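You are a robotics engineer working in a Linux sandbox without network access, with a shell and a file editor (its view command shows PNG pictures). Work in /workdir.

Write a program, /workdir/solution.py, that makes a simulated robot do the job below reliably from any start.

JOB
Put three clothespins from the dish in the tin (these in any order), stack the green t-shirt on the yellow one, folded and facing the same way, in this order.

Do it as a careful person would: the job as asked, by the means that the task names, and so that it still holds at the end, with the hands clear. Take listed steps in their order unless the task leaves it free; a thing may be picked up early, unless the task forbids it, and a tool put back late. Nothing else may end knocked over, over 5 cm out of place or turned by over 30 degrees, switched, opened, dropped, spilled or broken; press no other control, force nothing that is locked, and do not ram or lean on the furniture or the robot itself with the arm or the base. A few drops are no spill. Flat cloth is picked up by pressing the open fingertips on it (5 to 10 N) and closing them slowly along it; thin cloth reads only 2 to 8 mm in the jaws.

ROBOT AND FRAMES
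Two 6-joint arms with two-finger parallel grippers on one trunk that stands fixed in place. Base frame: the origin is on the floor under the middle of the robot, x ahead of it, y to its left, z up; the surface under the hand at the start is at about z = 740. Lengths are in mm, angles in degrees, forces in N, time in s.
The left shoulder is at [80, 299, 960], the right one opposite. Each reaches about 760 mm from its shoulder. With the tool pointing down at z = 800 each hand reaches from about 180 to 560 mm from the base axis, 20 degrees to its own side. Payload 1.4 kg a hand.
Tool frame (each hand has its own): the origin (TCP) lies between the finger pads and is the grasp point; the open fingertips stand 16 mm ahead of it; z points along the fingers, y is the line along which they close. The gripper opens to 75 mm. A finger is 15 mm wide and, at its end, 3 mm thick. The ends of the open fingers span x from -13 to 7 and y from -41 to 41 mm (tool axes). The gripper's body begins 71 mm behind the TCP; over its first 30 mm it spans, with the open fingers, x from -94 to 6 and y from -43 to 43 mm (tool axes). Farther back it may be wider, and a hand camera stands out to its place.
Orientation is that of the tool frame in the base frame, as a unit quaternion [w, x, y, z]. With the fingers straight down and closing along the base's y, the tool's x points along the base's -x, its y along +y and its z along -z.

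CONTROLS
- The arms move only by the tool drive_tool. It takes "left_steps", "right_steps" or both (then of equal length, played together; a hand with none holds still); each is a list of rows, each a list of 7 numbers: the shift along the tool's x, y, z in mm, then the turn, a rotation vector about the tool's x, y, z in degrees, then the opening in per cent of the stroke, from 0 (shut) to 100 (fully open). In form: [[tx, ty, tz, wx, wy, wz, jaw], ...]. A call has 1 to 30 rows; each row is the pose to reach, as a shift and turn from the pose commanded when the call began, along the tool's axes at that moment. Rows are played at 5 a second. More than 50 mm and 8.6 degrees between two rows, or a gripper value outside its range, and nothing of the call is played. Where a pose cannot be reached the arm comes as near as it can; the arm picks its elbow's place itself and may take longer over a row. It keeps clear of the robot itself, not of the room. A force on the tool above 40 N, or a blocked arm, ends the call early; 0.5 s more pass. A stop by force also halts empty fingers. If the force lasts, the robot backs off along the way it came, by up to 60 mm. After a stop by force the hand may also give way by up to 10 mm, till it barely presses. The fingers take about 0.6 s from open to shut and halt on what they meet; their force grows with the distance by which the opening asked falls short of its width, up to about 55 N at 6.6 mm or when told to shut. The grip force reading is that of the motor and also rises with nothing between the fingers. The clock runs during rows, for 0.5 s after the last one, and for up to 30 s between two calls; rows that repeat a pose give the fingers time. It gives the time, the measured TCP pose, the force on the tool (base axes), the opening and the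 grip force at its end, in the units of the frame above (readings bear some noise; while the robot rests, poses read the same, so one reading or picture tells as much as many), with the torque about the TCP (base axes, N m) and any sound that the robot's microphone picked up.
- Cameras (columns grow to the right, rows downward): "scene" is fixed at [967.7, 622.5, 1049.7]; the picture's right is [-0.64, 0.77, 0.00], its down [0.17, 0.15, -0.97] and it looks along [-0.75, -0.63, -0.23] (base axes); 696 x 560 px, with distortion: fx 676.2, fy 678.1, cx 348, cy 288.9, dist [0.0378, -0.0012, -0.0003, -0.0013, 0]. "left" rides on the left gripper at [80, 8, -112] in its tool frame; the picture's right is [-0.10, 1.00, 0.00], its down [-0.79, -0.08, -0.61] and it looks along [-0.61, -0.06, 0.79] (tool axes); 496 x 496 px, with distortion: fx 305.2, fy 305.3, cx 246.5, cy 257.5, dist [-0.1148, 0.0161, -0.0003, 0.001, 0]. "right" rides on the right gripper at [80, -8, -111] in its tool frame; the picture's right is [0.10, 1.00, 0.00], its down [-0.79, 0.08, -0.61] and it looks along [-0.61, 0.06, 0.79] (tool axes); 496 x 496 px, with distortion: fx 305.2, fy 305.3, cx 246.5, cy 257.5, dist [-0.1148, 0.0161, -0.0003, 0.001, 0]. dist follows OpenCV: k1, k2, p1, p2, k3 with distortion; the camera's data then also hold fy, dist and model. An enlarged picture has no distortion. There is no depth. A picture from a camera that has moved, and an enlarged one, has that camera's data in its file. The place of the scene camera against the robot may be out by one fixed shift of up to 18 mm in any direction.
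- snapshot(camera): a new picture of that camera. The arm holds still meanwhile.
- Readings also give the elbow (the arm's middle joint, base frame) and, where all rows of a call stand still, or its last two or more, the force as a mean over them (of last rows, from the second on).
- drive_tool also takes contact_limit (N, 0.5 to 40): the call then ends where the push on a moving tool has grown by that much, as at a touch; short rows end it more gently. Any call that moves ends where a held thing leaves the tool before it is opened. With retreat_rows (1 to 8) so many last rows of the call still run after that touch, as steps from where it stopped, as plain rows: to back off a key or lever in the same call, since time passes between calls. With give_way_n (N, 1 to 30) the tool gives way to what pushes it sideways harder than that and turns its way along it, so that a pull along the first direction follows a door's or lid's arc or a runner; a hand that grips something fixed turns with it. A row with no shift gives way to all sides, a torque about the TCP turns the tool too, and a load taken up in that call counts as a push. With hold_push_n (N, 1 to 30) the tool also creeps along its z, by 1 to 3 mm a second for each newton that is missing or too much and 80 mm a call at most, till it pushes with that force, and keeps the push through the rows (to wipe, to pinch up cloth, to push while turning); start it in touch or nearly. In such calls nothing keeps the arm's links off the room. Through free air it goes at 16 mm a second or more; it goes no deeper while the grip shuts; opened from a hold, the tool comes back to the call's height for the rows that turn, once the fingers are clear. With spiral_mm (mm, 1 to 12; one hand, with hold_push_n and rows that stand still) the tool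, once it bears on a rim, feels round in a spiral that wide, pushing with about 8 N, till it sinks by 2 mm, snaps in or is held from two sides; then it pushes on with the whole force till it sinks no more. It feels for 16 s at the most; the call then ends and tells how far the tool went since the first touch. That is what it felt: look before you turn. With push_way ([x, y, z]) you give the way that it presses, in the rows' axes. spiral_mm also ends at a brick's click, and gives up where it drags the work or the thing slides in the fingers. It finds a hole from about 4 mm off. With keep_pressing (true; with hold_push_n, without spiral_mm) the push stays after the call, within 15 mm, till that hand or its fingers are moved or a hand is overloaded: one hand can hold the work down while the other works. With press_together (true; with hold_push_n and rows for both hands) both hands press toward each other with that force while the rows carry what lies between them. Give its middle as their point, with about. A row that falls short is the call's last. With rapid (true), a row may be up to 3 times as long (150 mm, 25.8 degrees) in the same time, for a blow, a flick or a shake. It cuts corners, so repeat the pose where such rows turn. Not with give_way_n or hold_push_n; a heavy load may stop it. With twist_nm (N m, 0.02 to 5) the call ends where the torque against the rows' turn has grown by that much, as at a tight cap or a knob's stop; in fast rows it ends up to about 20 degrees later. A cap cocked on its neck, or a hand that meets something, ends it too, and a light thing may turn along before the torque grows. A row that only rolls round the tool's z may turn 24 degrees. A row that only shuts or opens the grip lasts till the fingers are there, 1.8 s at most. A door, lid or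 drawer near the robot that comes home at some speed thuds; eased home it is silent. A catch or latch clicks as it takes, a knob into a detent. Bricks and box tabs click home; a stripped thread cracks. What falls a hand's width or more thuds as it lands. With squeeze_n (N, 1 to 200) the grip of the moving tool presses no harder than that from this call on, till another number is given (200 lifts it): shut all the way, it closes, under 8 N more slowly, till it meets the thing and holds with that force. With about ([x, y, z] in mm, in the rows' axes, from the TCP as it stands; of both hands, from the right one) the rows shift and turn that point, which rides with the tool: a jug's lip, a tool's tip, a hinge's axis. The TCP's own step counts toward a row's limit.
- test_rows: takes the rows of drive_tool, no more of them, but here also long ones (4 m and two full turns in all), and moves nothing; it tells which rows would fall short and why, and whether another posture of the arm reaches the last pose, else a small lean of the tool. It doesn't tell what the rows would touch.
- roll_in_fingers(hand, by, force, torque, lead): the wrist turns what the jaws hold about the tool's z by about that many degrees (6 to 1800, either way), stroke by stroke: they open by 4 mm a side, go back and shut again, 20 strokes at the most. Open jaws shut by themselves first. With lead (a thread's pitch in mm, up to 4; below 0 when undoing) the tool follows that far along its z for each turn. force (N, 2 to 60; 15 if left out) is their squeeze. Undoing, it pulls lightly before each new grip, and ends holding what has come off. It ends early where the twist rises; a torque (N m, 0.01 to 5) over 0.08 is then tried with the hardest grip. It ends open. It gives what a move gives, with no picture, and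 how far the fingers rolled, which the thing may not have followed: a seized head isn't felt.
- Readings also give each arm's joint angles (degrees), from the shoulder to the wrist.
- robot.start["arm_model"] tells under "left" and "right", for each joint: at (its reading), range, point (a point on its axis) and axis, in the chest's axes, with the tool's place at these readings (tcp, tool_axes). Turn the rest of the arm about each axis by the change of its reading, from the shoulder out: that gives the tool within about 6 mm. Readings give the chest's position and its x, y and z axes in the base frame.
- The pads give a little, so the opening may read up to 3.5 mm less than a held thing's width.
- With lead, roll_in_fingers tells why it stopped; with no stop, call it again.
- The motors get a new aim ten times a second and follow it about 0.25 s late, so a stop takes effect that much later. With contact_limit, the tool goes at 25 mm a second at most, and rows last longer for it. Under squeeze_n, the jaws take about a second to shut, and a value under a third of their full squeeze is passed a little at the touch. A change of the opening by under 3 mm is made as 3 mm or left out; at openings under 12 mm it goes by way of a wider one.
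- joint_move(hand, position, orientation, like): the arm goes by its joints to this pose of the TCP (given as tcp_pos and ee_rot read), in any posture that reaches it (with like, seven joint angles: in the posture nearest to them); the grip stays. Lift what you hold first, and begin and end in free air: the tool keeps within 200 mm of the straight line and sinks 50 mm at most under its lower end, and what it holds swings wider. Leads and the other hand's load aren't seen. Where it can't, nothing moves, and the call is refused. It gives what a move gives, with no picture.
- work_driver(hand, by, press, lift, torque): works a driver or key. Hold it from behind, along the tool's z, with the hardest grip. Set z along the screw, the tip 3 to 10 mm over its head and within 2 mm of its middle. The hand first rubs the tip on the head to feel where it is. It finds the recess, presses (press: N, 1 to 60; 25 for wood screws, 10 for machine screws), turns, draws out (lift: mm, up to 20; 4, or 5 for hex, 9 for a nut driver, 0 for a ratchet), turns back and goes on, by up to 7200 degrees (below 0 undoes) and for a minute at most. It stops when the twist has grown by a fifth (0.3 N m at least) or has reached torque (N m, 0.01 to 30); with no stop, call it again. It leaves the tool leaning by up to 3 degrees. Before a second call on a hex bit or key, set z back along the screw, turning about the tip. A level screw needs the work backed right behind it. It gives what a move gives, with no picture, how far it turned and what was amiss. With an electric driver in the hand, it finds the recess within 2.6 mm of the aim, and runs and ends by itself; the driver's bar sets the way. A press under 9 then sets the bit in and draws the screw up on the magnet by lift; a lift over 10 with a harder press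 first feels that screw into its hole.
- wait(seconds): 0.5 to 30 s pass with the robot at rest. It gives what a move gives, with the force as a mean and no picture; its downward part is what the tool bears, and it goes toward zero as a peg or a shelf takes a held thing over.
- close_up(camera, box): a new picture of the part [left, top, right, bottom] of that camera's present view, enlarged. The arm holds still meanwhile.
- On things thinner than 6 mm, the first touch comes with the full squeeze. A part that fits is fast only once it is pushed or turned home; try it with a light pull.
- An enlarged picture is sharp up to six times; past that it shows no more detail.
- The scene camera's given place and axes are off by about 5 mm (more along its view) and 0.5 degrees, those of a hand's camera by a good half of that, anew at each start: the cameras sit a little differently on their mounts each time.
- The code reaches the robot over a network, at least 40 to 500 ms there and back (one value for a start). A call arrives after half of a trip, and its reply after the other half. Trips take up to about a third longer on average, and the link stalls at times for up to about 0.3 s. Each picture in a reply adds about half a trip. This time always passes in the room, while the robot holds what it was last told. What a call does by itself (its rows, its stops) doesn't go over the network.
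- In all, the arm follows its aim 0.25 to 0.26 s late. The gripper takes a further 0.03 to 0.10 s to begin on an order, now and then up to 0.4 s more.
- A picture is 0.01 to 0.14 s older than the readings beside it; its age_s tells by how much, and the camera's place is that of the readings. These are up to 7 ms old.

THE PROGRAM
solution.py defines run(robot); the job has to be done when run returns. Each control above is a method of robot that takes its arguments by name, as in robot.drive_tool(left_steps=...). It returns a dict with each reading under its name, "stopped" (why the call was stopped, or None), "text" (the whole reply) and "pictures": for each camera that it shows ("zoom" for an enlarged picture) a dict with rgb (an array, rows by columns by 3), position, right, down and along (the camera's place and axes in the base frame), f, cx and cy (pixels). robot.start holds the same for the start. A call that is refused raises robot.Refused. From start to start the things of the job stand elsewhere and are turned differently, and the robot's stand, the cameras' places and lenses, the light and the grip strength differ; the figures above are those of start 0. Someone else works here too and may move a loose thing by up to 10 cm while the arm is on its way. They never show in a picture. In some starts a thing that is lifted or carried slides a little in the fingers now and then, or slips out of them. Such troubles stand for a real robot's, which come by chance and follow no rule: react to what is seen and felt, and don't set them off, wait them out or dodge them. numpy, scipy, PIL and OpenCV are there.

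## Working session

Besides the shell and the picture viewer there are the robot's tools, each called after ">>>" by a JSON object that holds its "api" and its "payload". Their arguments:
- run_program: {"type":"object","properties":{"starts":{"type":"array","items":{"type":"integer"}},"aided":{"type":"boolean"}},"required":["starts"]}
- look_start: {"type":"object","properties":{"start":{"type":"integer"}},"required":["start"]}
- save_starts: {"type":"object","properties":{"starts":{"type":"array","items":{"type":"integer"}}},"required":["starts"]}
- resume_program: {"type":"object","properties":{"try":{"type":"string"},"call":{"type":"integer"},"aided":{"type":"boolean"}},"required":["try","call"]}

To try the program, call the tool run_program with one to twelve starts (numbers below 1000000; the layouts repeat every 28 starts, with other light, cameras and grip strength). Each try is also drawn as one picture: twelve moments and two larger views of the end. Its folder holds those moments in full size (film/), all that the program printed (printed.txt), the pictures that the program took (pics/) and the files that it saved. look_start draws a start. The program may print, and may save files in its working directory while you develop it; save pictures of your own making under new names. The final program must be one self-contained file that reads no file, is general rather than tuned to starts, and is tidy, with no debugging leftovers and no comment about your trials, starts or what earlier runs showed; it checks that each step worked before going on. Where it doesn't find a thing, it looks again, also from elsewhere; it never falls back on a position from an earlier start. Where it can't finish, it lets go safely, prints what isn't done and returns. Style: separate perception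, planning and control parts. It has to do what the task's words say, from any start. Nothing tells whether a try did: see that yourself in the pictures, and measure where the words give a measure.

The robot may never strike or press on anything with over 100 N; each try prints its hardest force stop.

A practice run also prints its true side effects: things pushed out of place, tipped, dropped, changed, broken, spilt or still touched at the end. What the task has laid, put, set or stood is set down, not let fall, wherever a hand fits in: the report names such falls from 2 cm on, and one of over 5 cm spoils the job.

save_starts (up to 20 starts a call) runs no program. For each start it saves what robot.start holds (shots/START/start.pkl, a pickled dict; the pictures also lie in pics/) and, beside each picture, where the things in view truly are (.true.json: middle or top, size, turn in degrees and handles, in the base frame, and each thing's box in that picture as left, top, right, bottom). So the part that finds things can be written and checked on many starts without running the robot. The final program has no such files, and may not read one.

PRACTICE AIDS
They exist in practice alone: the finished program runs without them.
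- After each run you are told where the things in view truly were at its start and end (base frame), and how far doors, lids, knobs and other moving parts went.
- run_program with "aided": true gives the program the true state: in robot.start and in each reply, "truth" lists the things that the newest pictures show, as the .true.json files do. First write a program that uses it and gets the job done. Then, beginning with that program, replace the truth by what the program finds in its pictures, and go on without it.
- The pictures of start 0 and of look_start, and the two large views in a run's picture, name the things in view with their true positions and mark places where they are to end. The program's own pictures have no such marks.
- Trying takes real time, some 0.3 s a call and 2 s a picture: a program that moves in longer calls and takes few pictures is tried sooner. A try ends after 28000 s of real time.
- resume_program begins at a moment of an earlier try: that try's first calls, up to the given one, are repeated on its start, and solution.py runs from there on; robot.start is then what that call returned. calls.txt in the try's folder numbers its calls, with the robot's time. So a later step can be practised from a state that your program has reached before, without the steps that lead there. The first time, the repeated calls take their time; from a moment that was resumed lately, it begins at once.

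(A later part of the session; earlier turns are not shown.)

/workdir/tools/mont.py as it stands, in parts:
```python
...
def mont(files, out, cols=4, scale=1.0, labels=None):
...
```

```bash
cd /workdir; cat exp/e10.py; cat tools/mk.sh tools/show.py tools/mont.py tools/fake.py
```

```text
HANG_Z, TIP_Z = 1400.0, 915.0
def hang_spot(h): return A([450., 70 * SIDE[h]])
def side_step(h, p, lean=90.0, opening=0.0): return Step(A(p, float), tool_axes(bearing(h, p), lean), opening)
def view_step(h, spot, z, dist, lean, off=0.0):
    az = bearing(h, spot) - SIDE[h] * off; axes = tool_axes(az, lean)
    return Step(at_height(spot - heading(az) * dist, z) - axes @ CAMERA, axes, STROKE)
def save_air(tag, views, p):
    ims = []
    for v in views:
        im = np.ascontiguousarray(v.rgb[..., ::-1]); m = shirt_masks(v)[0]; im[m & ~shrunk(m, 1)] = 255
        cv2.circle(im, tuple(int(c) for c in v.pixels(p)), 6, (0, 0, 255), 2); ims.append(cv2.resize(im[::-1, ::-1], (330, 330), interpolation=cv2.INTER_AREA))
    _N[0] += 1; cv2.imwrite(f'air{_N[0]:02d}_{tag}.jpg', np.hstack(ims))
def regrasp(j, H):
    a = j.arms; R = OTHER[H]; spot = hang_spot(H); tr = lambda: j.r.truth.get('green t-shirt')
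    a.move({R: [view_step(R, spot, 1000, 330, 65)]}, rest=2)
    v0 = j.cal.apply(a.view(R)); low = lowest_height(v0, a.point(H)); L = a.point(H)[2] - low; log('HANG', H, 'L', L, tr())
    tipz = max(low, TIP_Z) if low < 1000 else 1000
    a.move({H: [side_step(H, a.aim[H].point + UP * (tipz - low))], R: [view_step(R, spot, tipz, 280, 75, -35)]}, speed=160, rest=3)
    for attempt in range(3):
        views = []
        for off in (-35, 28, 0):
            if views or attempt: a.move({R: [view_step(R, spot, tipz, 280, 75, off)]}, rest=1)
            views.append(j.cal.apply(a.view(R)))
        g = lowest_corner(views, a.point(H), tipz); log('CORNER', g, tr()['own_corners'], tr()['neck']); save_air(H, [v0] + views, g)
        ax = tool_axes(bearing(R, g), 98); w = ax[:, 2]
        S = lambda d, o: j.level(R, Step(g + w * d, ax, o))
        a.move({R: [S(-90, STROKE), S(4, STROKE)]}, speed=130, rest=1)
        try: a.move({R: [S(6, 50), S(4, 25), S(6, 0), S(4, 0), S(6, 0)]})
        except Failure as e: log('closing', e); a.move({R: [a.step(R, w * 2, 0.), a.step(R, w * 0, 0.), a.step(R, w * 2, 0.)]})
        log('GOT air', R, a.opening(R), a.point(R) - g)
        if a.opening(R) > 1.2: return a.point(H)[2] - g[2]
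        a.move({R: [S(-4, STROKE), S(-10, STROKE), S(-100, STROKE)]})
    raise Failure('no corner')
def level_out(j, L):
    w = np.clip(0.75 * L, 190, 320); j.arms.move({h: [side_step(h, [450, SIDE[h] * w / 2, 1270], 85)] for h in HANDS})
def swap(j, H, L):
    a = j.arms; R = OTHER[H]; level_out(j, L); dz = np.sqrt(max((0.88 * L) ** 2 - 170 ** 2, 0)); top = at_height(hang_spot(R), HANG_Z)
    a.move({R: [side_step(R, top)], H: [side_step(H, top + [-20, SIDE[H] * 170, -dz], 80)]})
    w = a.aim[H].axes[:, 2]
    a.move({H: [a.step(H, -w * 5, 40), a.step(H, -w * 15, STROKE), Step(a.aim[H].point - w * 70, tool_axes(bearing(H, a.aim[H].point), 65), STROKE)]})
def lay_toward(j, d, depth, x_end):
    a = j.arms; e = min(d, j.lane[1] - j.lane[0] - 70); xs = min(x_end + depth + 50, 700)
    W = [(d, xs, 740 + depth + 70, 80), (d, xs, 740 + depth - 15, 75), (d, xs - 70, 740 + depth - 45, 65), (d, x_end + 110, 885, 30), ((d + e) / 2, x_end + 30, 820, 10), (e, x_end, 772, 0)]
    a.move({h: [air(h, x, j.y0 + SIDE[h] * w / 2, z, lean, None, 0.0) for w, x, z, lean in W] for h in HANDS}, speed=200)
    ends = {h: a.point(h)[:2] for h in HANDS}
    let_go(j, {h: A([-10., SIDE[h] * 5]) for h in HANDS}, 40)
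    return ends
def spot_pinch(j, h, sil, tip, opening=40):
    p = sil.inside(tip, 16); w = unit(p - tip)
    for d in range(0, 50, 4):
        r = plan_pinch(h, p + w * d, opening, bearing(h, p), 40, true_boxes(j.r.truth))
        if r: log('pinch_at', h, p, d, r[1]); return r[0]
    raise Failure('no pinch')
def go(robot):
    j = Job(robot); a = j.arms; tr = lambda: robot.truth.get('green t-shirt'); j.scene = robot.snapshot(camera='scene')['pictures']['scene']
    sil = j.look(); H = 'left' if sil.middle[1] > 0 else 'right'; tip = sil.tip(unit(arm_base(H) - sil.middle)); keep('heap', sil, [tip], tr())
    if not grab(j, {H: spot_pinch(j, H, sil, tip, 50)}): raise Failure('missed')
    a.move({H: [air(H, *sil.middle, 1000, 30, None, 0.), side_step(H, at_height(hang_spot(H), 1250), 75), side_step(H, at_height(hang_spot(H), HANG_Z))]})
    for k in range(5):
        L = regrasp(j, H); log('LENGTH', k, L)
        if k and L > 435: break
        swap(j, H, L); H = OTHER[H]
    level_out(j, L); d = taut(j, L - 45, 480, 1250, 75, j.y0); log('TAUT', d); peek(j, 'diag', A([480, j.y0, 1080]), 330)
    ends = lay_toward(j, d, 320, 305)
    sil = j.look(); far = sil.tip(A([1., 0])); E = {h: sil.outline[np.linalg.norm(sil.outline - (ends[h] + [-25, SIDE[h] * 40]), axis=1).argmin()] for h in HANDS}
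    hs = max(HANDS, key=lambda h: np.linalg.norm(E[h] - far)); P = {hs: E[hs], OTHER[hs]: far}; keep('diag', sil, list(P.values()), tr())
    if not grab(j, {h: spot_pinch(j, h, sil, P[h]) for h in HANDS}): raise Failure('missed')
    a.move({h: [air(h, x, j.y0 + SIDE[h] * w / 2, z, lean, None, 0.0) for w, x, z, lean in ((280, 450, 1000, 30), (300, 480, 1250, 75))] for h in HANDS})
    d = taut(j, 320, 480, 1250, 75, j.y0); log('TAUT', d); peek(j, 'pair', A([480, j.y0, 1080]), 330)
    lay_toward(j, d, 370, 275)
    sil = j.look(); keep('pair', sil, [], tr())
#!/bin/bash
cd /workdir; cat src/[0-9]*.py "$@" > solution.py; python3 -c "import ast;ast.parse(open('solution.py').read())"
import sys,glob,cv2; sys.path.insert(0,'/workdir/tools'); from mont import mont
R=sys.argv[1] if len(sys.argv)>1 else sorted(glob.glob('runs/*'))[-1]
T=sorted(glob.glob(R+'/top*.jpg')); Z=sorted(glob.glob(R+'/z*.jpg'))
ims=[cv2.resize(cv2.imread(f)[50:330,130:410],(470,470)) for f in T]
for f in Z:
    im=cv2.imread(f); k=470/max(im.shape[:2]); ims.append(cv2.resize(im,None,fx=k,fy=k,interpolation=cv2.INTER_AREA))
mont(ims,'v/a.jpg',4,1.0,[f.split('/')[-1][:-4] for f in T+Z])
import sys, cv2, numpy as np
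def mont(files, out, cols=4, scale=1.0, labels=None):
    ims=[cv2.imread(f) if isinstance(f,str) else f for f in files]
    h=max(i.shape[0] for i in ims); w=max(i.shape[1] for i in ims)
    h2,w2=int(h*scale),int(w*scale)
    rows=(len(ims)+cols-1)//cols
    M=np.zeros((rows*h2,cols*w2,3),np.uint8)
    for k,im in enumerate(ims):
        im=cv2.resize(im,(int(im.shape[1]*scale),int(im.shape[0]*scale)),interpolation=cv2.INTER_AREA)
        if im.ndim==2: im=cv2.cvtColor(im,cv2.COLOR_GRAY2BGR)
        lab=labels[k] if labels else (files[k][-28:] if isinstance(files[k],str) else str(k))
        cv2.putText(im,str(lab),(3,14),0,0.45,(0,0,0),3);cv2.putText(im,str(lab),(3,14),0,0.45,(0,255,255),1)
        M[(k//cols)*h2:(k//cols)*h2+im.shape[0],(k%cols)*w2:(k%cols)*w2+im.shape[1]]=im
    cv2.imwrite(out,M)
if __name__=='__main__':
    mont(sys.argv[4:],sys.argv[1],int(sys.argv[2]),float(sys.argv[3]))
"""kinematic dry run of solution.py's moves: checks reach and row limits"""
import sys,pickle,numpy as np,os
from scipy.spatial.transform import Rotation as Rot
os.makedirs('/tmp/f',exist_ok=True); src=open('/workdir/solution.py').read(); st=pickle.load(open('/workdir/shots/1/start.pkl','rb')); os.chdir('/tmp/f'); exec(src)
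class Fake:
    class Refused(Exception): pass
    def __init__(s):
        s.start=st; s.r=dict(st); s.t=0; s.P={h:(np.array(st[h+'_tcp_pos'],float),Rot.from_quat(np.roll(st[h+'_ee_rot'],-1)).as_matrix()) for h in HANDS}
    def drive_tool(s,**kw):
        r=dict(s.r)
        for h in HANDS:
            rows=kw.get(h+'_steps')
            if rows is None: continue
            assert 1<=len(rows)<=30; p,R=s.P[h]; a,B=np.zeros(3),np.eye(3); q0=None
            for w in rows:
                b,C=np.array(w[:3]),twist(w[3:6]); k=3 if kw.get('rapid') else 1
                assert np.linalg.norm(b-a)<=50*k and np.linalg.norm(twist_between(B,C))<=8.6*k; a,B=b,C
                if not reachable(h,p+R@a,R@B,-1): print('edge',h,p+R@a,joint_angles(h,p+R@a,R@B))
            s.P[h]=(p+R@a,R@B); r[h+'_tcp_pos']=list(p+R@a); r[h+'_ee_rot']=list(np.roll(Rot.from_matrix(R@B).as_quat(),1)); r[h+'_grip_width']=max(4,w[6]*.75); n=len(rows)
        s.t+=n/5+.8; r['time_s']=round(s.t,1); r['stopped']=None; s.r=r; return r
```

```bash
cd /workdir; ls runs/019_start0 runs/019_start15; cat runs/019_start0/log.txt | cut -c1-330 | head -120
```

```text
runs/019_start0:
air02_right.jpg
air03_left.jpg
air04_right.jpg
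air05_left.jpg
air06_right.jpg
calls.txt
film
film.png
log.pkl
log.txt
pics
printed.txt
solution.py
top01_heap.jpg
top01_heap.pkl
top07_diag.jpg
top07_diag.pkl
z01_diag.jpg

runs/019_start15:
air02_right.jpg
air03_left.jpg
air04_right.jpg
air05_left.jpg
air06_right.jpg
calls.txt
film
film.png
log.pkl
log.txt
pics
printed.txt
solution.py
top01_heap.jpg
top01_heap.pkl
#3 t=1.9 real=5 rows=5 L [ 298.1  169.4 1060.1] w75.0 F[-0.9  0.8 -2. ] R [ 301.3 -170.  1059.4] w75.0 F[ 0.  -1.3 -1.2] 
#6 t=3.8 real=9 rows=5 L [358.8 329.5 980.8] w75.0 F[-1.9  0.4  0.3] R [ 340.2 -330.  1000.6] w75.0 F[-0.4  0.3  0.1] 
#9 t=6.6 real=14 rows=9 L [399.7 200.6 930.4] w75.0 F[-2.5  0.6 -0.9] R [ 379.3 -199.5  950.8] w75.0 F[4.8 0.7 0.7] 
#12 t=9.5 real=20 rows=10 L [300.9 279.8 999.7] w75.0 F[ 0.9 -1.4  1.6] R [ 299.1  -59.1 1039.7] w75.0 F[1.4 1.6 2.4] 
cal {'left': array([-1. , -1.8, -1.2, -2.2,  0.6,  1.2]), 'right': array([ 1.1,  0.9,  4.5,  0.1,  5.3, -2.1])} [ 273.  1082.8   -0.2] 0.17762362887871447
lane (-285.0, 156.0)
#16 t=14.6 real=32 rows=6 L [ 290.1   70.5 1058.6] w75.0 F[-1.7  1.6 -1.8] R [ 291.6 -199.4 1059.5] w75.0 F[1.2 0.7 0.4] 
#19 t=16.5 real=36 rows=5 L [ 479.6   71.3 1048.2] w75.0 F[ 1.  -0.6  2.2] R [ 479.3 -200.6 1051.2] w75.0 F[-3.3 -1.4 -2.3] 
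LOOK 1 heap area 26272 middle [487.9 -19.7] emblem 0 {'own_corners': [[483.0, -77.0, 741.0], [463.0, -27.0, 742.0], [481.0, 82.0, 741.0], [548.0, -73.0, 741.0]], 'neck': [491.0, -4.0, 796.0], 'lies_open': 0.18, 'top_z': 857.0}
pinch_at right [409.1 -34.8] 0 0
#22 t=19.8 real=42 rows=7 L [ 301.8  335.5 1000. ] w75.0 F[3.3 0.2 1.9] 
#23 t=22.0 real=48 rows=8 R [410.1 -35.2 803.5] w50.2 F[1.9 1.7 0.2] 
#24 t=23.2 real=59 rows=3 R [408.3 -36.1 761.6] w50.0 F[-2.6  0.2 19.5] 
pinch gap {'right': array([-0.8, -1.3, 11.1])}
#25 t=25.0 real=86 rows=6 R [408.9 -39.1 767.9] w6.8 F[3.3 2.2 1.8] 
GOT {'right': 6.8}
#26 t=28.9 real=132 rows=16 R [ 450.6  -68.7 1396.7] w6.4 F[-2.3 -1.5 -6.7] 
#27 t=31.9 real=156 rows=12 L [ 308.    64.  1024.7] w75.0 F[-0.9 -0.3  1.3] 
HANG right L 276.0 {'name': 'green t-shirt', 'centre': [487.0, -46.0, 1351.0], 'corners': [[489.0, -120.0, 1342.0], [566.0, 5.0, 1358.0], [485.0, 48.0, 1336.0], [408.0, -6.0, 1390.0]], 'top_z': 1460.0, 'own_corners': [[451.0, 4.0, 1364.0], [455.0, 25.0, 1334.0], [462.0, 43.0, 1339.0], [522.0, -49.0, 1178.0]], 'lies_open': 0.13, 
#29 t=34.3 real=178 rows=8 L [ 300.3  -47.  1048.2] w75.0 F[0.1 0.5 0.6] R [ 449.5  -69.1 1272.7] w6.4 F[0.7 2.  1.2] 
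#31 t=36.9 real=195 rows=9 L [ 401.8   72.7 1048.7] w75.0 F[-1.9  0.  -0.5] 
#33 t=38.6 real=210 rows=5 L [ 340.5   33.6 1047.5] w75.0 F[ 1.7 -0.8  1.5] 
CORNER [ 508.1  -41.9 1058. ] [[450.0, 3.0, 1236.0], [453.0, 23.0, 1205.0], [461.0, 41.0, 1209.0], [515.0, -56.0, 1048.0]] [501.0, -52.0, 1289.0]
#35 t=41.6 real=235 rows=9 L [ 511.6  -43.2 1059.5] w75.0 F[-1.8  2.   0.1] 
#36 t=43.2 real=248 rows=5 L [ 512.7  -45.5 1059.2] w2.2 F[-3.   1.9  0.1] 
GOT air left 2.2 [ 4.6 -3.6  1.2]
LENGTH 0 214.70000000000005
#37 t=45.1 real=265 rows=6 L [ 449.5   93.  1264.4] w2.2 F[-0.5 -1.3 -4.2] R [ 449.4  -91.7 1269.7] w6.4 F[2.2 2.4 3.5] 
#38 t=46.3 real=276 rows=3 L [ 447.9   66.8 1390.1] w2.2 F[ 2.9 -4.8  3.8] R [ 429.4  -95.2 1325.2] w6.4 F[-0.7  2.9  2.4] 
#39 t=47.8 real=288 rows=4 R [ 369.2 -132.3 1330.4] w75.0 F[-1.1 -0.4 -3.9] 
#40 t=50.2 real=298 rows=9 R [ 309.1  -64.5 1025.8] w75.0 F[-0.1  0.3  0.5] 
HANG left L 375.0 {'name': 'green t-shirt', 'centre': [422.0, 45.0, 1222.0], 'corners': [[396.0, -40.0, 1109.0], [504.0, -16.0, 1189.0], [448.0, 112.0, 1158.0], [323.0, 54.0, 1069.0]], 'top_z': 1453.0, 'own_corners': [[494.0, -20.0, 1188.0], [455.0, 35.0, 1016.0], [393.0, 40.0, 1008.0], [453.0, 61.0, 1374.0]], 'lies_open': 0.12,
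#42 t=52.6 real=310 rows=8 L [ 449.9   68.9 1379.1] w2.2 F[ 1.3 -1.3  1.3] R [ 300.    47.4 1047.4] w75.0 F[-0.3 -2.7 -0.7] 
#44 t=55.2 real=322 rows=9 R [ 402.   -72.6 1048.5] w75.0 F[-2.  -1.4 -0.3] 
#46 t=57.0 real=330 rows=5 R [ 340.5  -34.4 1046.7] w75.0 F[1.3 0.5 1.3] 
CORNER [ 375.7   36.  1022. ] [[491.0, -12.0, 1172.0], [450.0, 46.0, 1002.0], [385.0, 40.0, 995.0], [453.0, 64.0, 1361.0]] [456.0, 79.0, 1195.0]
#48 t=60.0 real=342 rows=8 R [ 378.2   38.4 1022.7] w75.0 F[-0.1 -2.8  0.1] 
#49 t=61.6 real=349 rows=5 R [ 379.5   39.9 1022.2] w2.4 F[-1.9 -1.2  0.3] 
GOT air right 2.4 [3.8 3.9 0.2]
LENGTH 1 357.0
#50 t=63.8 real=362 rows=7 L [ 448.9  132.4 1267.9] w2.2 F[ 1.2 -1.4  1.6] R [ 449.7 -133.  1267.3] w2.4 F[1.5 0.6 2. ] 
#51 t=65.3 real=369 rows=4 L [ 429.4  100.  1135.5] w2.2 F[0.7 1.  1.3] R [ 451.   -69.6 1396.6] w2.4 F[-2.8 -0.6 -4.8] 
#52 t=66.8 real=375 rows=4 L [ 369.6  133.9 1147.1] w74.4 F[-0.1  1.4 -2.9] 
#53 t=68.7 real=384 rows=6 L [ 309.8   64.4 1025.9] w74.4 F[ 0.   1.  -1.1] 
HANG right L 366.0 {'name': 'green t-shirt', 'centre': [448.0, -46.0, 1247.0], 'corners': [[414.0, -121.0, 1210.0], [539.0, -43.0, 1148.0], [494.0, 35.0, 1139.0], [347.0, -34.0, 1151.0]], 'top_z': 1458.0, 'own_corners': [[486.0, -61.0, 1060.0], [405.0, -115.0, 1211.0], [451.0, -55.0, 1372.0], [432.0, -35.0, 1036.0]], 'lies_open'
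#55 t=71.2 real=393 rows=8 L [ 300.7  -47.5 1047.7] w74.4 F[-0.3  2.1 -1.6] R [ 450.7  -70.1 1364.3] w2.4 F[1.9 0.9 2.5] 
#57 t=73.7 real=402 rows=9 L [ 401.8   73.9 1048.1] w74.4 F[-0.2  0.4  1.3] 
#59 t=75.5 real=408 rows=5 L [ 340.7   33.4 1047.7] w74.4 F[ 2.6 -0.2  1.5] 
CORNER [ 440.3  -32.7 1018. ] [[480.0, -68.0, 1025.0], [400.0, -124.0, 1181.0], [449.0, -56.0, 1338.0], [423.0, -42.0, 1002.0]] [394.0, -92.0, 1191.0]
#61 t=78.2 real=419 rows=8 L [ 443.5  -34.7 1018.5] w74.4 F[-2.   0.9 -0.5] 
#62 t=79.9 real=425 rows=5 L [ 444.9  -36.1 1019.3] w5.2 F[ 0.4 -1.6  0.4] 
GOT air left 5.2 [ 4.6 -3.4  1.3]
LENGTH 2 346.4000000000001
#63 t=82.0 real=435 rows=7 L [ 449.4  129.1 1267.2] w2.6 F[-3.4  0.9 -4.9] R [ 449.9 -129.1 1268. ] w2.4 F[1.6 1.3 3.2] 
#64 t=83.2 real=442 rows=3 L [ 449.1   68.3 1395.7] w2.6 F[-1.6  1.6 -4.1] R [ 430.8  -99.4 1147.6] w2.4 F[1.4 0.8 2. ] 
#65 t=84.6 real=450 rows=4 R [ 369.5 -132.2 1157.6] w74.8 F[ 0.   1.  -2.1] 
#66 t=86.4 real=457 rows=6 R [ 308.1  -63.8 1025.7] w74.8 F[-0.8  0.4  0.8] 
HANG left L 393.0 {'name': 'green t-shirt', 'centre': [427.0, 47.0, 1242.0], 'corners': [[373.0, -25.0, 1107.0], [509.0, -4.0, 1073.0], [470.0, 118.0, 1137.0], [365.0, 118.0, 1292.0]], 'top_z': 1472.0, 'own_corners': [[447.0, 129.0, 1143.0], [454.0, 40.0, 993.0], [357.0, 49.0, 1082.0], [446.0, 56.0, 1380.0]], 'lies_open': 0.13, 
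#68 t=88.8 real=467 rows=8 L [ 449.5   69.1 1392.4] w2.6 F[ 1.7 -0.9  3.3] R [ 300.5   47.2 1048.2] w74.8 F[-0.9 -2.7 -0.8] 
#70 t=91.4 real=476 rows=9 R [ 402.7  -72.8 1048.6] w74.8 F[-3.  -0.8 -1.1] 
#72 t=93.2 real=483 rows=5 R [ 340.1  -33.8 1047.3] w74.8 F[1.1 1.2 0.4] 
CORNER [ 457.3   37.4 1018. ] [[436.0, 126.0, 1139.0], [451.0, 34.0, 989.0], [362.0, 40.0, 1078.0], [446.0, 57.0, 1376.0]] [377.0, 92.0, 1336.0]
#74 t=96.0 real=494 rows=8 R [ 459.    40.  1019.3] w74.8 F[-1.9 -2.  -0.1] 
#75 t=98.1 real=504 rows=5 R [ 461.7   41.6 1018.8] w2.8 F[-0.5  0.   1. ] 
GOT air right 2.8 [4.4 4.2 0.8]
LENGTH 3 374.4000000000001
#76 t=100.1 real=515 rows=7 L [ 449.6  139.3 1268.3] w2.6 F[ 2.5 -1.4  4.1] R [ 448.9 -139.9 1269. ] w2.8 F[-2.5 -0.9 -4.2] 
#77 t=101.6 real=523 rows=4 L [ 430.3  100.2 1117.3] w2.6 F[ 2.1 -0.5  1.7] R [ 449.9  -68.3 1397.6] w2.8 F[2.9 1.8 5.5] 
#78 t=103.0 real=530 rows=4 L [ 369.7  132.4 1128.7] w75.0 F[ 0.3  0.8 -2.6] 
#79 t=104.7 real=536 rows=5 L [ 308.6   64.3 1025.2] w75.0 F[ 1.6 -0.1  1.5] 
HANG right L 408.0 {'name': 'green t-shirt', 'centre': [454.0, -45.0, 1193.0], 'corners': [[399.0, -103.0, 1124.0], [526.0, -102.0, 1184.0], [557.0, 26.0, 1044.0], [356.0, -10.0, 1048.0]], 'top_z': 1433.0, 'own_corners': [[440.0, -72.0, 1190.0], [445.0, -62.0, 1376.0], [404.0, -102.0, 1109.0], [546.0, 3.0, 991.0]], 'lies_open': 
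#81 t=107.1 real=547 rows=8 L [ 300.7  -47.3 1037.4] w75.0 F[-0.1  2.3 -0.8] R [ 450.2  -68.2 1397.2] w2.8 F[1.3 0.8 1.2] 
#83 t=109.6 real=557 rows=9 L [ 402.9   73.7 1037.7] w75.0 F[-1.8  0.6 -1. ] 
#85 t=111.4 real=563 rows=5 L [ 341.2   33.5 1036. ] w75.0 F[ 0.9 -2.1  0.4] 
CORNER [ 486.4    3.5 1015.2] [[439.0, -70.0, 1189.0], [444.0, -62.0, 1376.0], [400.0, -100.0, 1109.0], [545.0, 7.0, 991.0]] [382.0, -3.0, 1041.0]
#87 t=114.3 real=577 rows=9 L [ 489.9    1.2 1016.8] w75.0 F[-2.1  1.4  0.2] 
#88 t=116.5 real=585 rows=5 L [ 491.3    0.4 1016.4] w6.2 F[ 0.  -0.3 -0.2] 
GOT air left 6.2 [ 4.9 -3.1  1.2]
LENGTH 4 382.0
#89 t=118.5 real=597 rows=7 L [ 449.6  140.9 1268.2] w3.6 F[-3.1  0.6 -3.8] R [ 449.8 -142.1 1268.5] w2.8 F[1.6 1.7 2.1] 
#90 t=119.9 real=604 rows=4 L [ 450.1   68.6 1396.4] w3.6 F[-2.7  1.6 -5.3] R [ 431.1  -98.8 1110.5] w2.8 F[ 0.5 -0.4  2. ] 
#91 t=121.3 real=611 rows=4 R [ 369.6 -132.8 1121.3] w75.0 F[ 0.3  0.7 -0.6] 
#92 t=122.7 real=618 rows=4 L [ 448.   141.9 1266.9] w3.6 F[ 2.1 -1.6  2.5] R [ 450.  -142.6 1268.6] w0.0 F[-2.3 -1.  -3.3] 
#93 t=123.9 real=623 rows=3 L [ 478.7  104.5 1247.2] w3.6 F[-4.2  2.6 -6. ] R [ 479.8 -232.2 1250.5] w0.0 F[-2.   0.  -0.7] 
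gap 337.0 336.7
#94 t=124.8 real=627 rows=1 L [ 479.4  112.5 1248. ] w3.6 F[ 2.  -2.5  1.8] R [ 480.5 -243.3 1249.1] w0.0 F[2.2 0.7 2.7] 
gap 359.0 355.8
#95 t=125.6 real=631 rows=1 L [ 478.3  124.3 1247.9] w3.6 F[ 0.7 -1.1 -0.6] R [ 480.8 -254.  1250.4] w0.0 F[-2.2  0.1 -4.6] 
gap 381.0 378.3
#96 t=126.4 real=635 rows=1 L [ 479.   135.2 1247.6] w3.6 F[ 2.5 -2.7  3.9] R [ 480.5 -265.6 1250.3] w0.0 F[3.6 0.6 2.8] 
gap 403.0 400.8
#97 t=127.4 real=640 rows=1 L [ 479.2  146.6 1248. ] w3.6 F[ 2.5 -1.9  3.3] R [ 480.2 -276.2 1250.3] w0.0 F[1.  0.8 2. ] 
gap 425.0 422.79999999999995
#98 t=128.2 real=643 rows=1 L [ 478.3  156.4 1247.3] w3.6 F[ 1.5 -0.7  1. ] R [ 480.3 -287.4 1250.2] w0.0 F[ 2.1 -0.1  1.7] 
gap 447.0 443.79999999999995
#99 t=129.1 real=647 rows=1 L [ 479.   167.8 1247.7] w3.6 F[-0.8 -0.1 -2.4] R [ 479.6 -298.  1250.2] w0.0 F[1.7 0.9 3. ] 
gap 469.0 465.8
#100 t=129.9 real=651 rows=1 L [ 479.4  179.4 1247.5] w3.6 F[-0.5 -0.1 -2.1] R [ 479.9 -309.6 1250.1] w0.0 F[-1.2  0.1 -1.8] 
gap 491.0 489.0
#101 t=130.7 real=655 rows=1 L [ 478.7  190.4 1246.3] w3.6 F[ 2.  -0.8  0.1] R [ 479.6 -320.3 1249.9] w0.0 F[-0.1  0.6  0.1] 
gap 513.0 510.70000000000005
#102 t=131.6 real=659 rows=1 L [ 478.8  201.3 1247.3] w3.6 F[-1.9  0.6 -4.8] R [ 479.4 -331.9 1249.8] w0.0 F[0.  1.1 1.2] 
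gap 535.0 533.2
#103 t=132.4 real=663 rows=1 L [ 479.   212.  1247.6] w3.6 F[ 3.7 -0.6  3.7] R [ 479.3 -341.8 1250.5] w0.0 F[-1.8  0.9 -1.6] 
gap 557.0 553.8
#104 t=133.2 real=667 rows=1 L [ 478.6  223.4 1247.6] w3.6 F[ 0.4 -1.4 -0.6] R [ 479.8 -353.5 1250.3] w0.0 F[1.4 0.9 2.7] 
gap 579.0 576.9
#105 t=134.0 real=670 rows=1 L [ 479.4  234.3 1247.2] w3.6 F[ 0.8 -1.2  2.6] R [ 479.4 -364.  1249.9] w0.0 F[-2.6  0.7 -3.6] 
gap 601.0 598.3
#106 t=134.8 real=674 rows=1 L [ 479.4  245.5 1246.9] w3.6 F[-0.2  0.4 -2.8] R [ 479.5 -375.7 1249.5] w0.0 F[-1.2  1.4 -2.5] 
gap 623.0 621.2
TAUT 615.25
#108 t=140.3 real=702 rows=23 L [306.4 121.6 772.5] w3.6 F[-2.4  2.5  1.9] R [ 303.9 -249.8  772.3] w0.0 F[-2.9 -0.1  0.9] 
#109 t=142.3 real=712 rows=7 L [295.6 126.8 940.9] w39.6 F[-1.4  3.  -1.1] R [ 294.2 -255.5  941.1] w40.0 F[-2.4  0.9 -2.1] 
#110 t=144.2 real=713 rows=6 L [ 290.2   69.9 1060.3] w74.4 F[-2.7  2.1 -3. ] R [ 291.  -200.3 1059.3] w75.0 F[-1.3 -0.8 -2.8] 
#113 t=146.1 real=716 rows=5 L [ 480.    71.6 1052.2] w74.4 F[ 1.  -1.7  2. ] R [ 480.1 -199.7 1050. ] w75.0 F[-2.8 -1.2 -2. ] 
LOOK 7 diag area 41180 middle [498.1 173.6] emblem 0 {'own_corners': [[603.0, 250.0, 748.0], [626.0, 159.0, 742.0], [580.0, 243.0, 758.0], [307.0, 180.0, 743.0]], 'neck': [403.0, 174.0, 784.0], 'lies_open': 0.3, 'top_z': 813.0}
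pinch_at left [305.  154.5] 44 44
Traceback (most recent call last):
  File "solution.py", line 729, in run
```

```bash
cd /workdir; python3 - <<'E'
import sys,glob,cv2,numpy as np
for s in (0,15):
    F=sorted(glob.glob(f'runs/019_start{s}/air*.jpg'))
    cv2.imwrite(f'v/air{s}.jpg',np.vstack([cv2.imread(f) for f in F]))
E
```

```text
(no output)
```

View /workdir/v/air0.jpg

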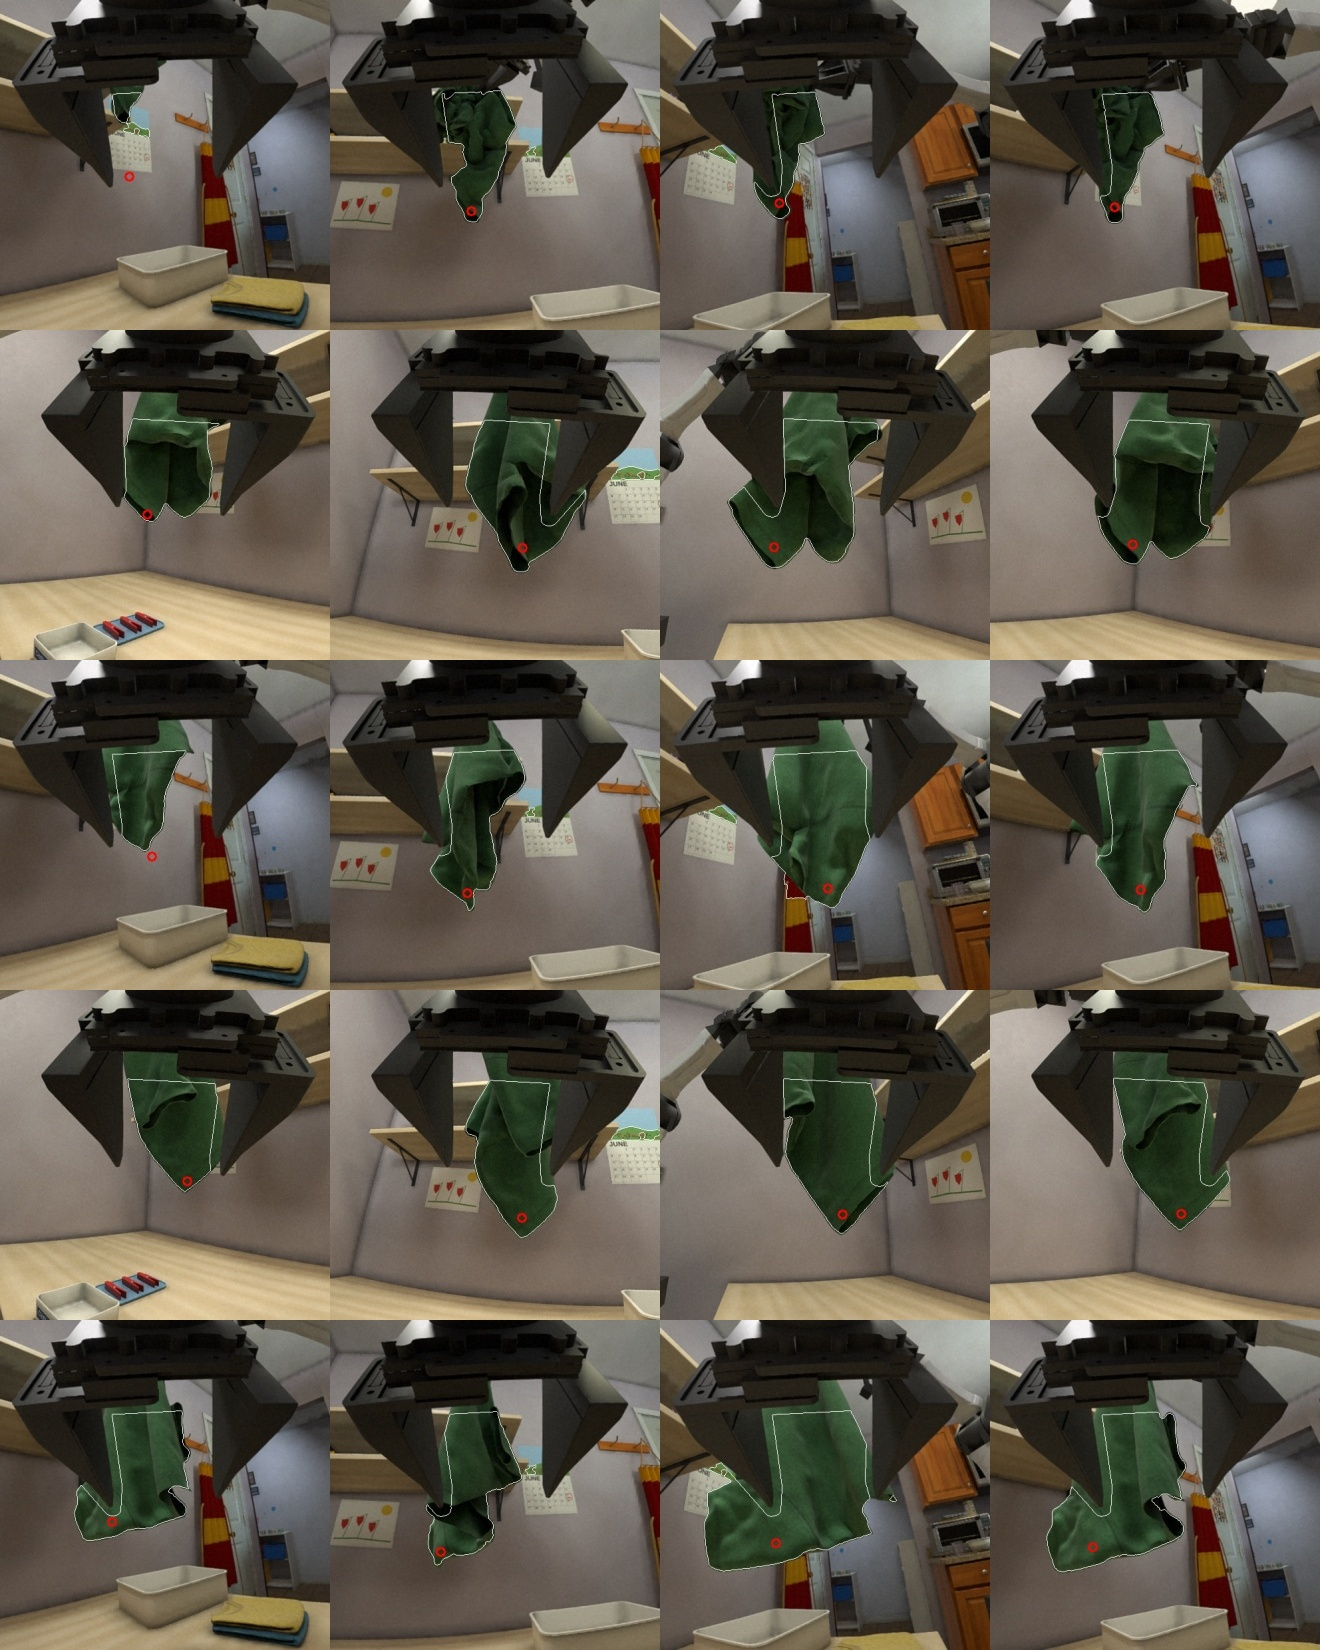

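View /workdir/runs/019_start0/film.png

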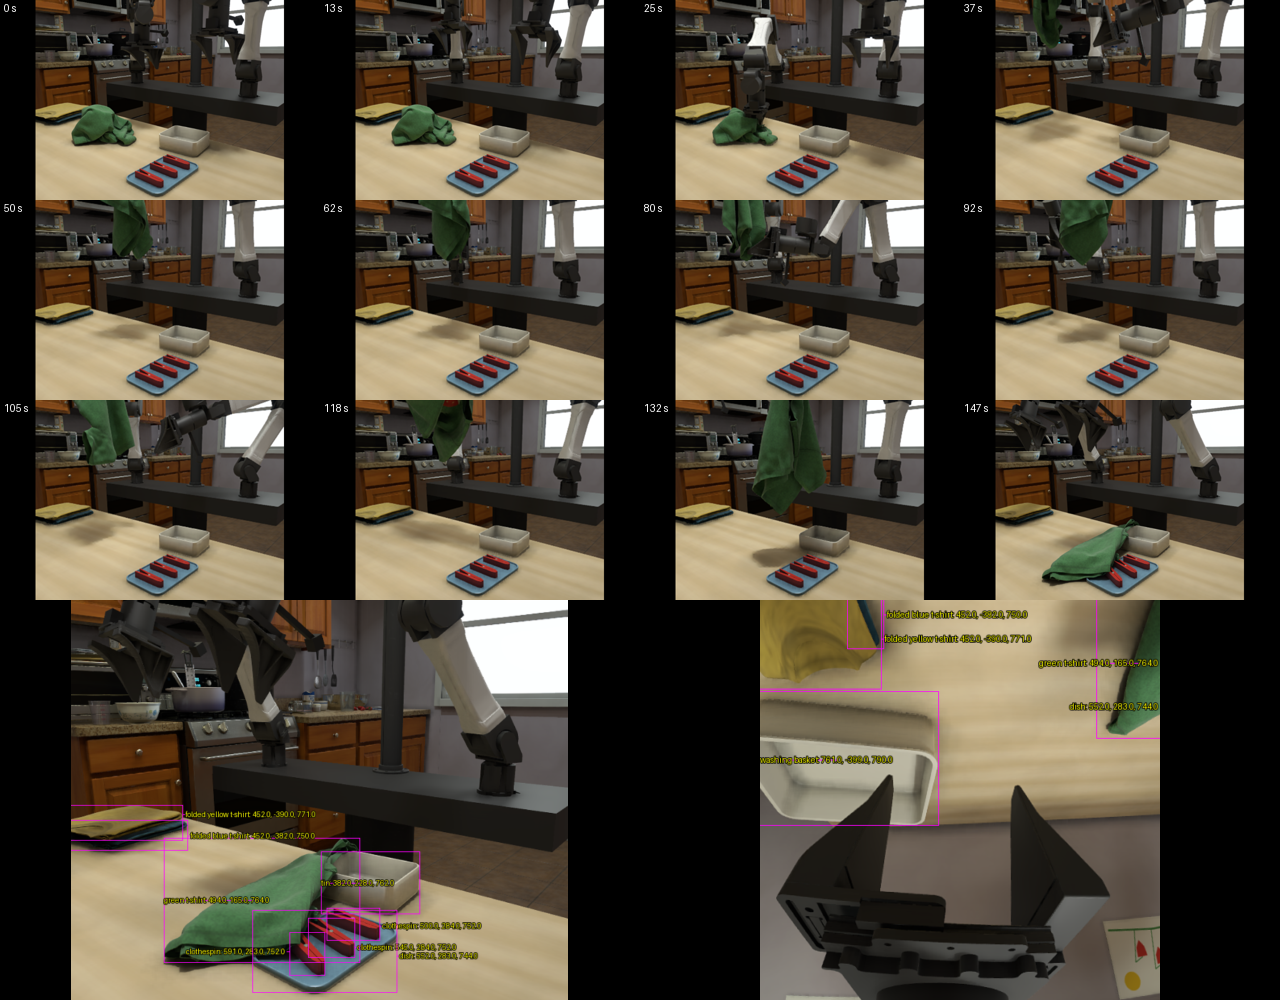

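```bash
cd /workdir; python3 - <<'E'
import sys,glob,cv2,numpy as np
sys.path.insert(0,'tools'); from mont import mont
ims=[];L=[]
for s in (0,1,2,4,6,9,12,15,19,23,26,27):
    f=f'runs/019_start{s}/top01_heap.jpg'
    ims.append(cv2.imread(f)); L.append(s)
mont(ims,'v/a.jpg',3,1.0,L)
E
ls runs/019_start4/pics | head -30; cat exp/e7.py exp/e8.py
```

```text
000_left.json
000_left.png
000_right.json
000_right.png
000_scene.json
000_scene.png
001_left.json
001_left.png
002_right.json
002_right.png
004_left.json
004_left.png
005_right.json
005_right.png
007_left.json
007_left.png
008_right.json
008_right.png
011_left.json
011_left.png
012_right.json
012_right.png
015_left.json
015_left.png
016_right.json
016_right.png
017_scene.json
017_scene.png
019_left.json
019_left.png
def go(robot):
    j = Job(robot); a = j.arms; tr = lambda: robot.truth.get('green t-shirt'); j.scene = robot.snapshot(camera='scene')['pictures']['scene']
    sil = j.look()
    if tr()['lies_open'] < .8:
        H = sorted(A(tr()['own_corners'])[:2, :2], key=lambda p: -p[1]); P = [sil.inside(p, 16) for p in H]; keep('hem', sil, P, tr())
        grab(j, {h: pinch_at(h, p, 40, near(bearing(h, p), 10)) for h, p in zip(HANDS, P)})
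        u = heading(5); v = normal_of(u); o = A([232., -120.])
        def go(*W, **kw): a.move({h: [air(h, *(o + u * s + v * SIDE[h] * d / 2), z, lean, None, 0.0) for d, s, z, lean in W] for h in HANDS}, **kw)
        go((230, 250, 950, 30), (230, 100, 1180, 45))
        d = taut(j, 255, 330, 1180, 45, -112)
        go((d, 20, 1180, 45), (d, 30, 1120, 40), (d, 210, 940, 35), (d, 345, 800, 35), (d, 400, 760, 35), speed=200)
        let_go(j, {h: A([12., 0]) for h in HANDS})
        sil = j.look()
    keep('flat', sil, [], tr()); log('FLAT')
    hem, u, v = frame(tr()); hem = hem + v * ((sil.middle - hem) @ v); hem = last_inside(sil, hem - u * 60, u); F = 92
    for h in HANDS:
        g = SIDE[h]; st, p = edge_pinch(j, h, last_inside(sil, hem - u * 22, v * g), -v * g, 28, angle_of(u), 25, 6); side = (p - hem) @ v
        grab(j, {h: st})
        flip2(j, {h: -v * 2 * (side - g * F) + v * g * 16 - u * 10}, rise=.9, end_z=6, sweep=22, opening=18)
    sil = j.look(); keep('corners', sil, [], tr())
    for h in HANDS:
        g = SIDE[h]; st, p = edge_pinch(j, h, last_inside(sil, hem - u * 305, v * g), -v * g, 36, angle_of(u) + g * 10, 15); side = (p - hem) @ v
        grab(j, {h: st})
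        flip2(j, {h: -v * 2 * (side - g * F) + v * g * 16}, end_z=4 + 4 * (h == 'right'))
    sil = j.look(); keep('sides', sil, [], tr()); peek(j, 'strip', at_height(sil.middle, 750), 260)
    out = {h: unit(u + v * SIDE[h]) for h in HANDS}
    P = {h: sil.tip(out[h]) - out[h] * 18 for h in HANDS}
    grab(j, {h: pinch_at(h, p, 50, near(angle_of(u) - SIDE[h] * 45, 25, 1)) for h, p in P.items()}); peek(j, 'got', at_height(hem, 760))
    flip2(j, {h: -u * 335 for h in HANDS}, end_z=14, tag='hem')
    sil = j.look(); keep('packet', sil, [], tr())
    edge = last_inside(sil, sil.middle, u)
    Y = robot.truth['folded yellow t-shirt']; pile = A(Y['centre'][:2])
    transfer(j, edge - u * 18, u, pile, Y['yaw'] + 90)
    pile_views(j, pile); log(tr())
def go(robot):
    j = Job(robot); a = j.arms; tr = lambda: robot.truth.get('green t-shirt'); j.scene = robot.snapshot(camera='scene')['pictures']['scene']
    u = heading(5); v = normal_of(u); B = true_boxes(robot.truth)
    Y = lambda: robot.truth['folded yellow t-shirt']; home = A(Y()['centre'][:2])
    push_pile(j, home, heading(Y()['yaw'] + 90), A([0, 110.]))
    sil = j.look(); keep('packet', sil, [], tr()); log('name', Y(), robot.truth['folded blue t-shirt']); pile = A(Y()['centre'][:2])
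    edge = last_inside(sil, sil.middle, u); C = {h: last_inside(sil, edge - u * 25, v * SIDE[h]) + u * 25 for h in HANDS}
    transfer2(j, C, u, pile, Y()['yaw'] + 90)
    pile_views(j, pile); log(tr())
    push_pile(j, pile, heading(Y()['yaw'] + 90), home - pile)
    pile_views(j, home); log(tr())
```

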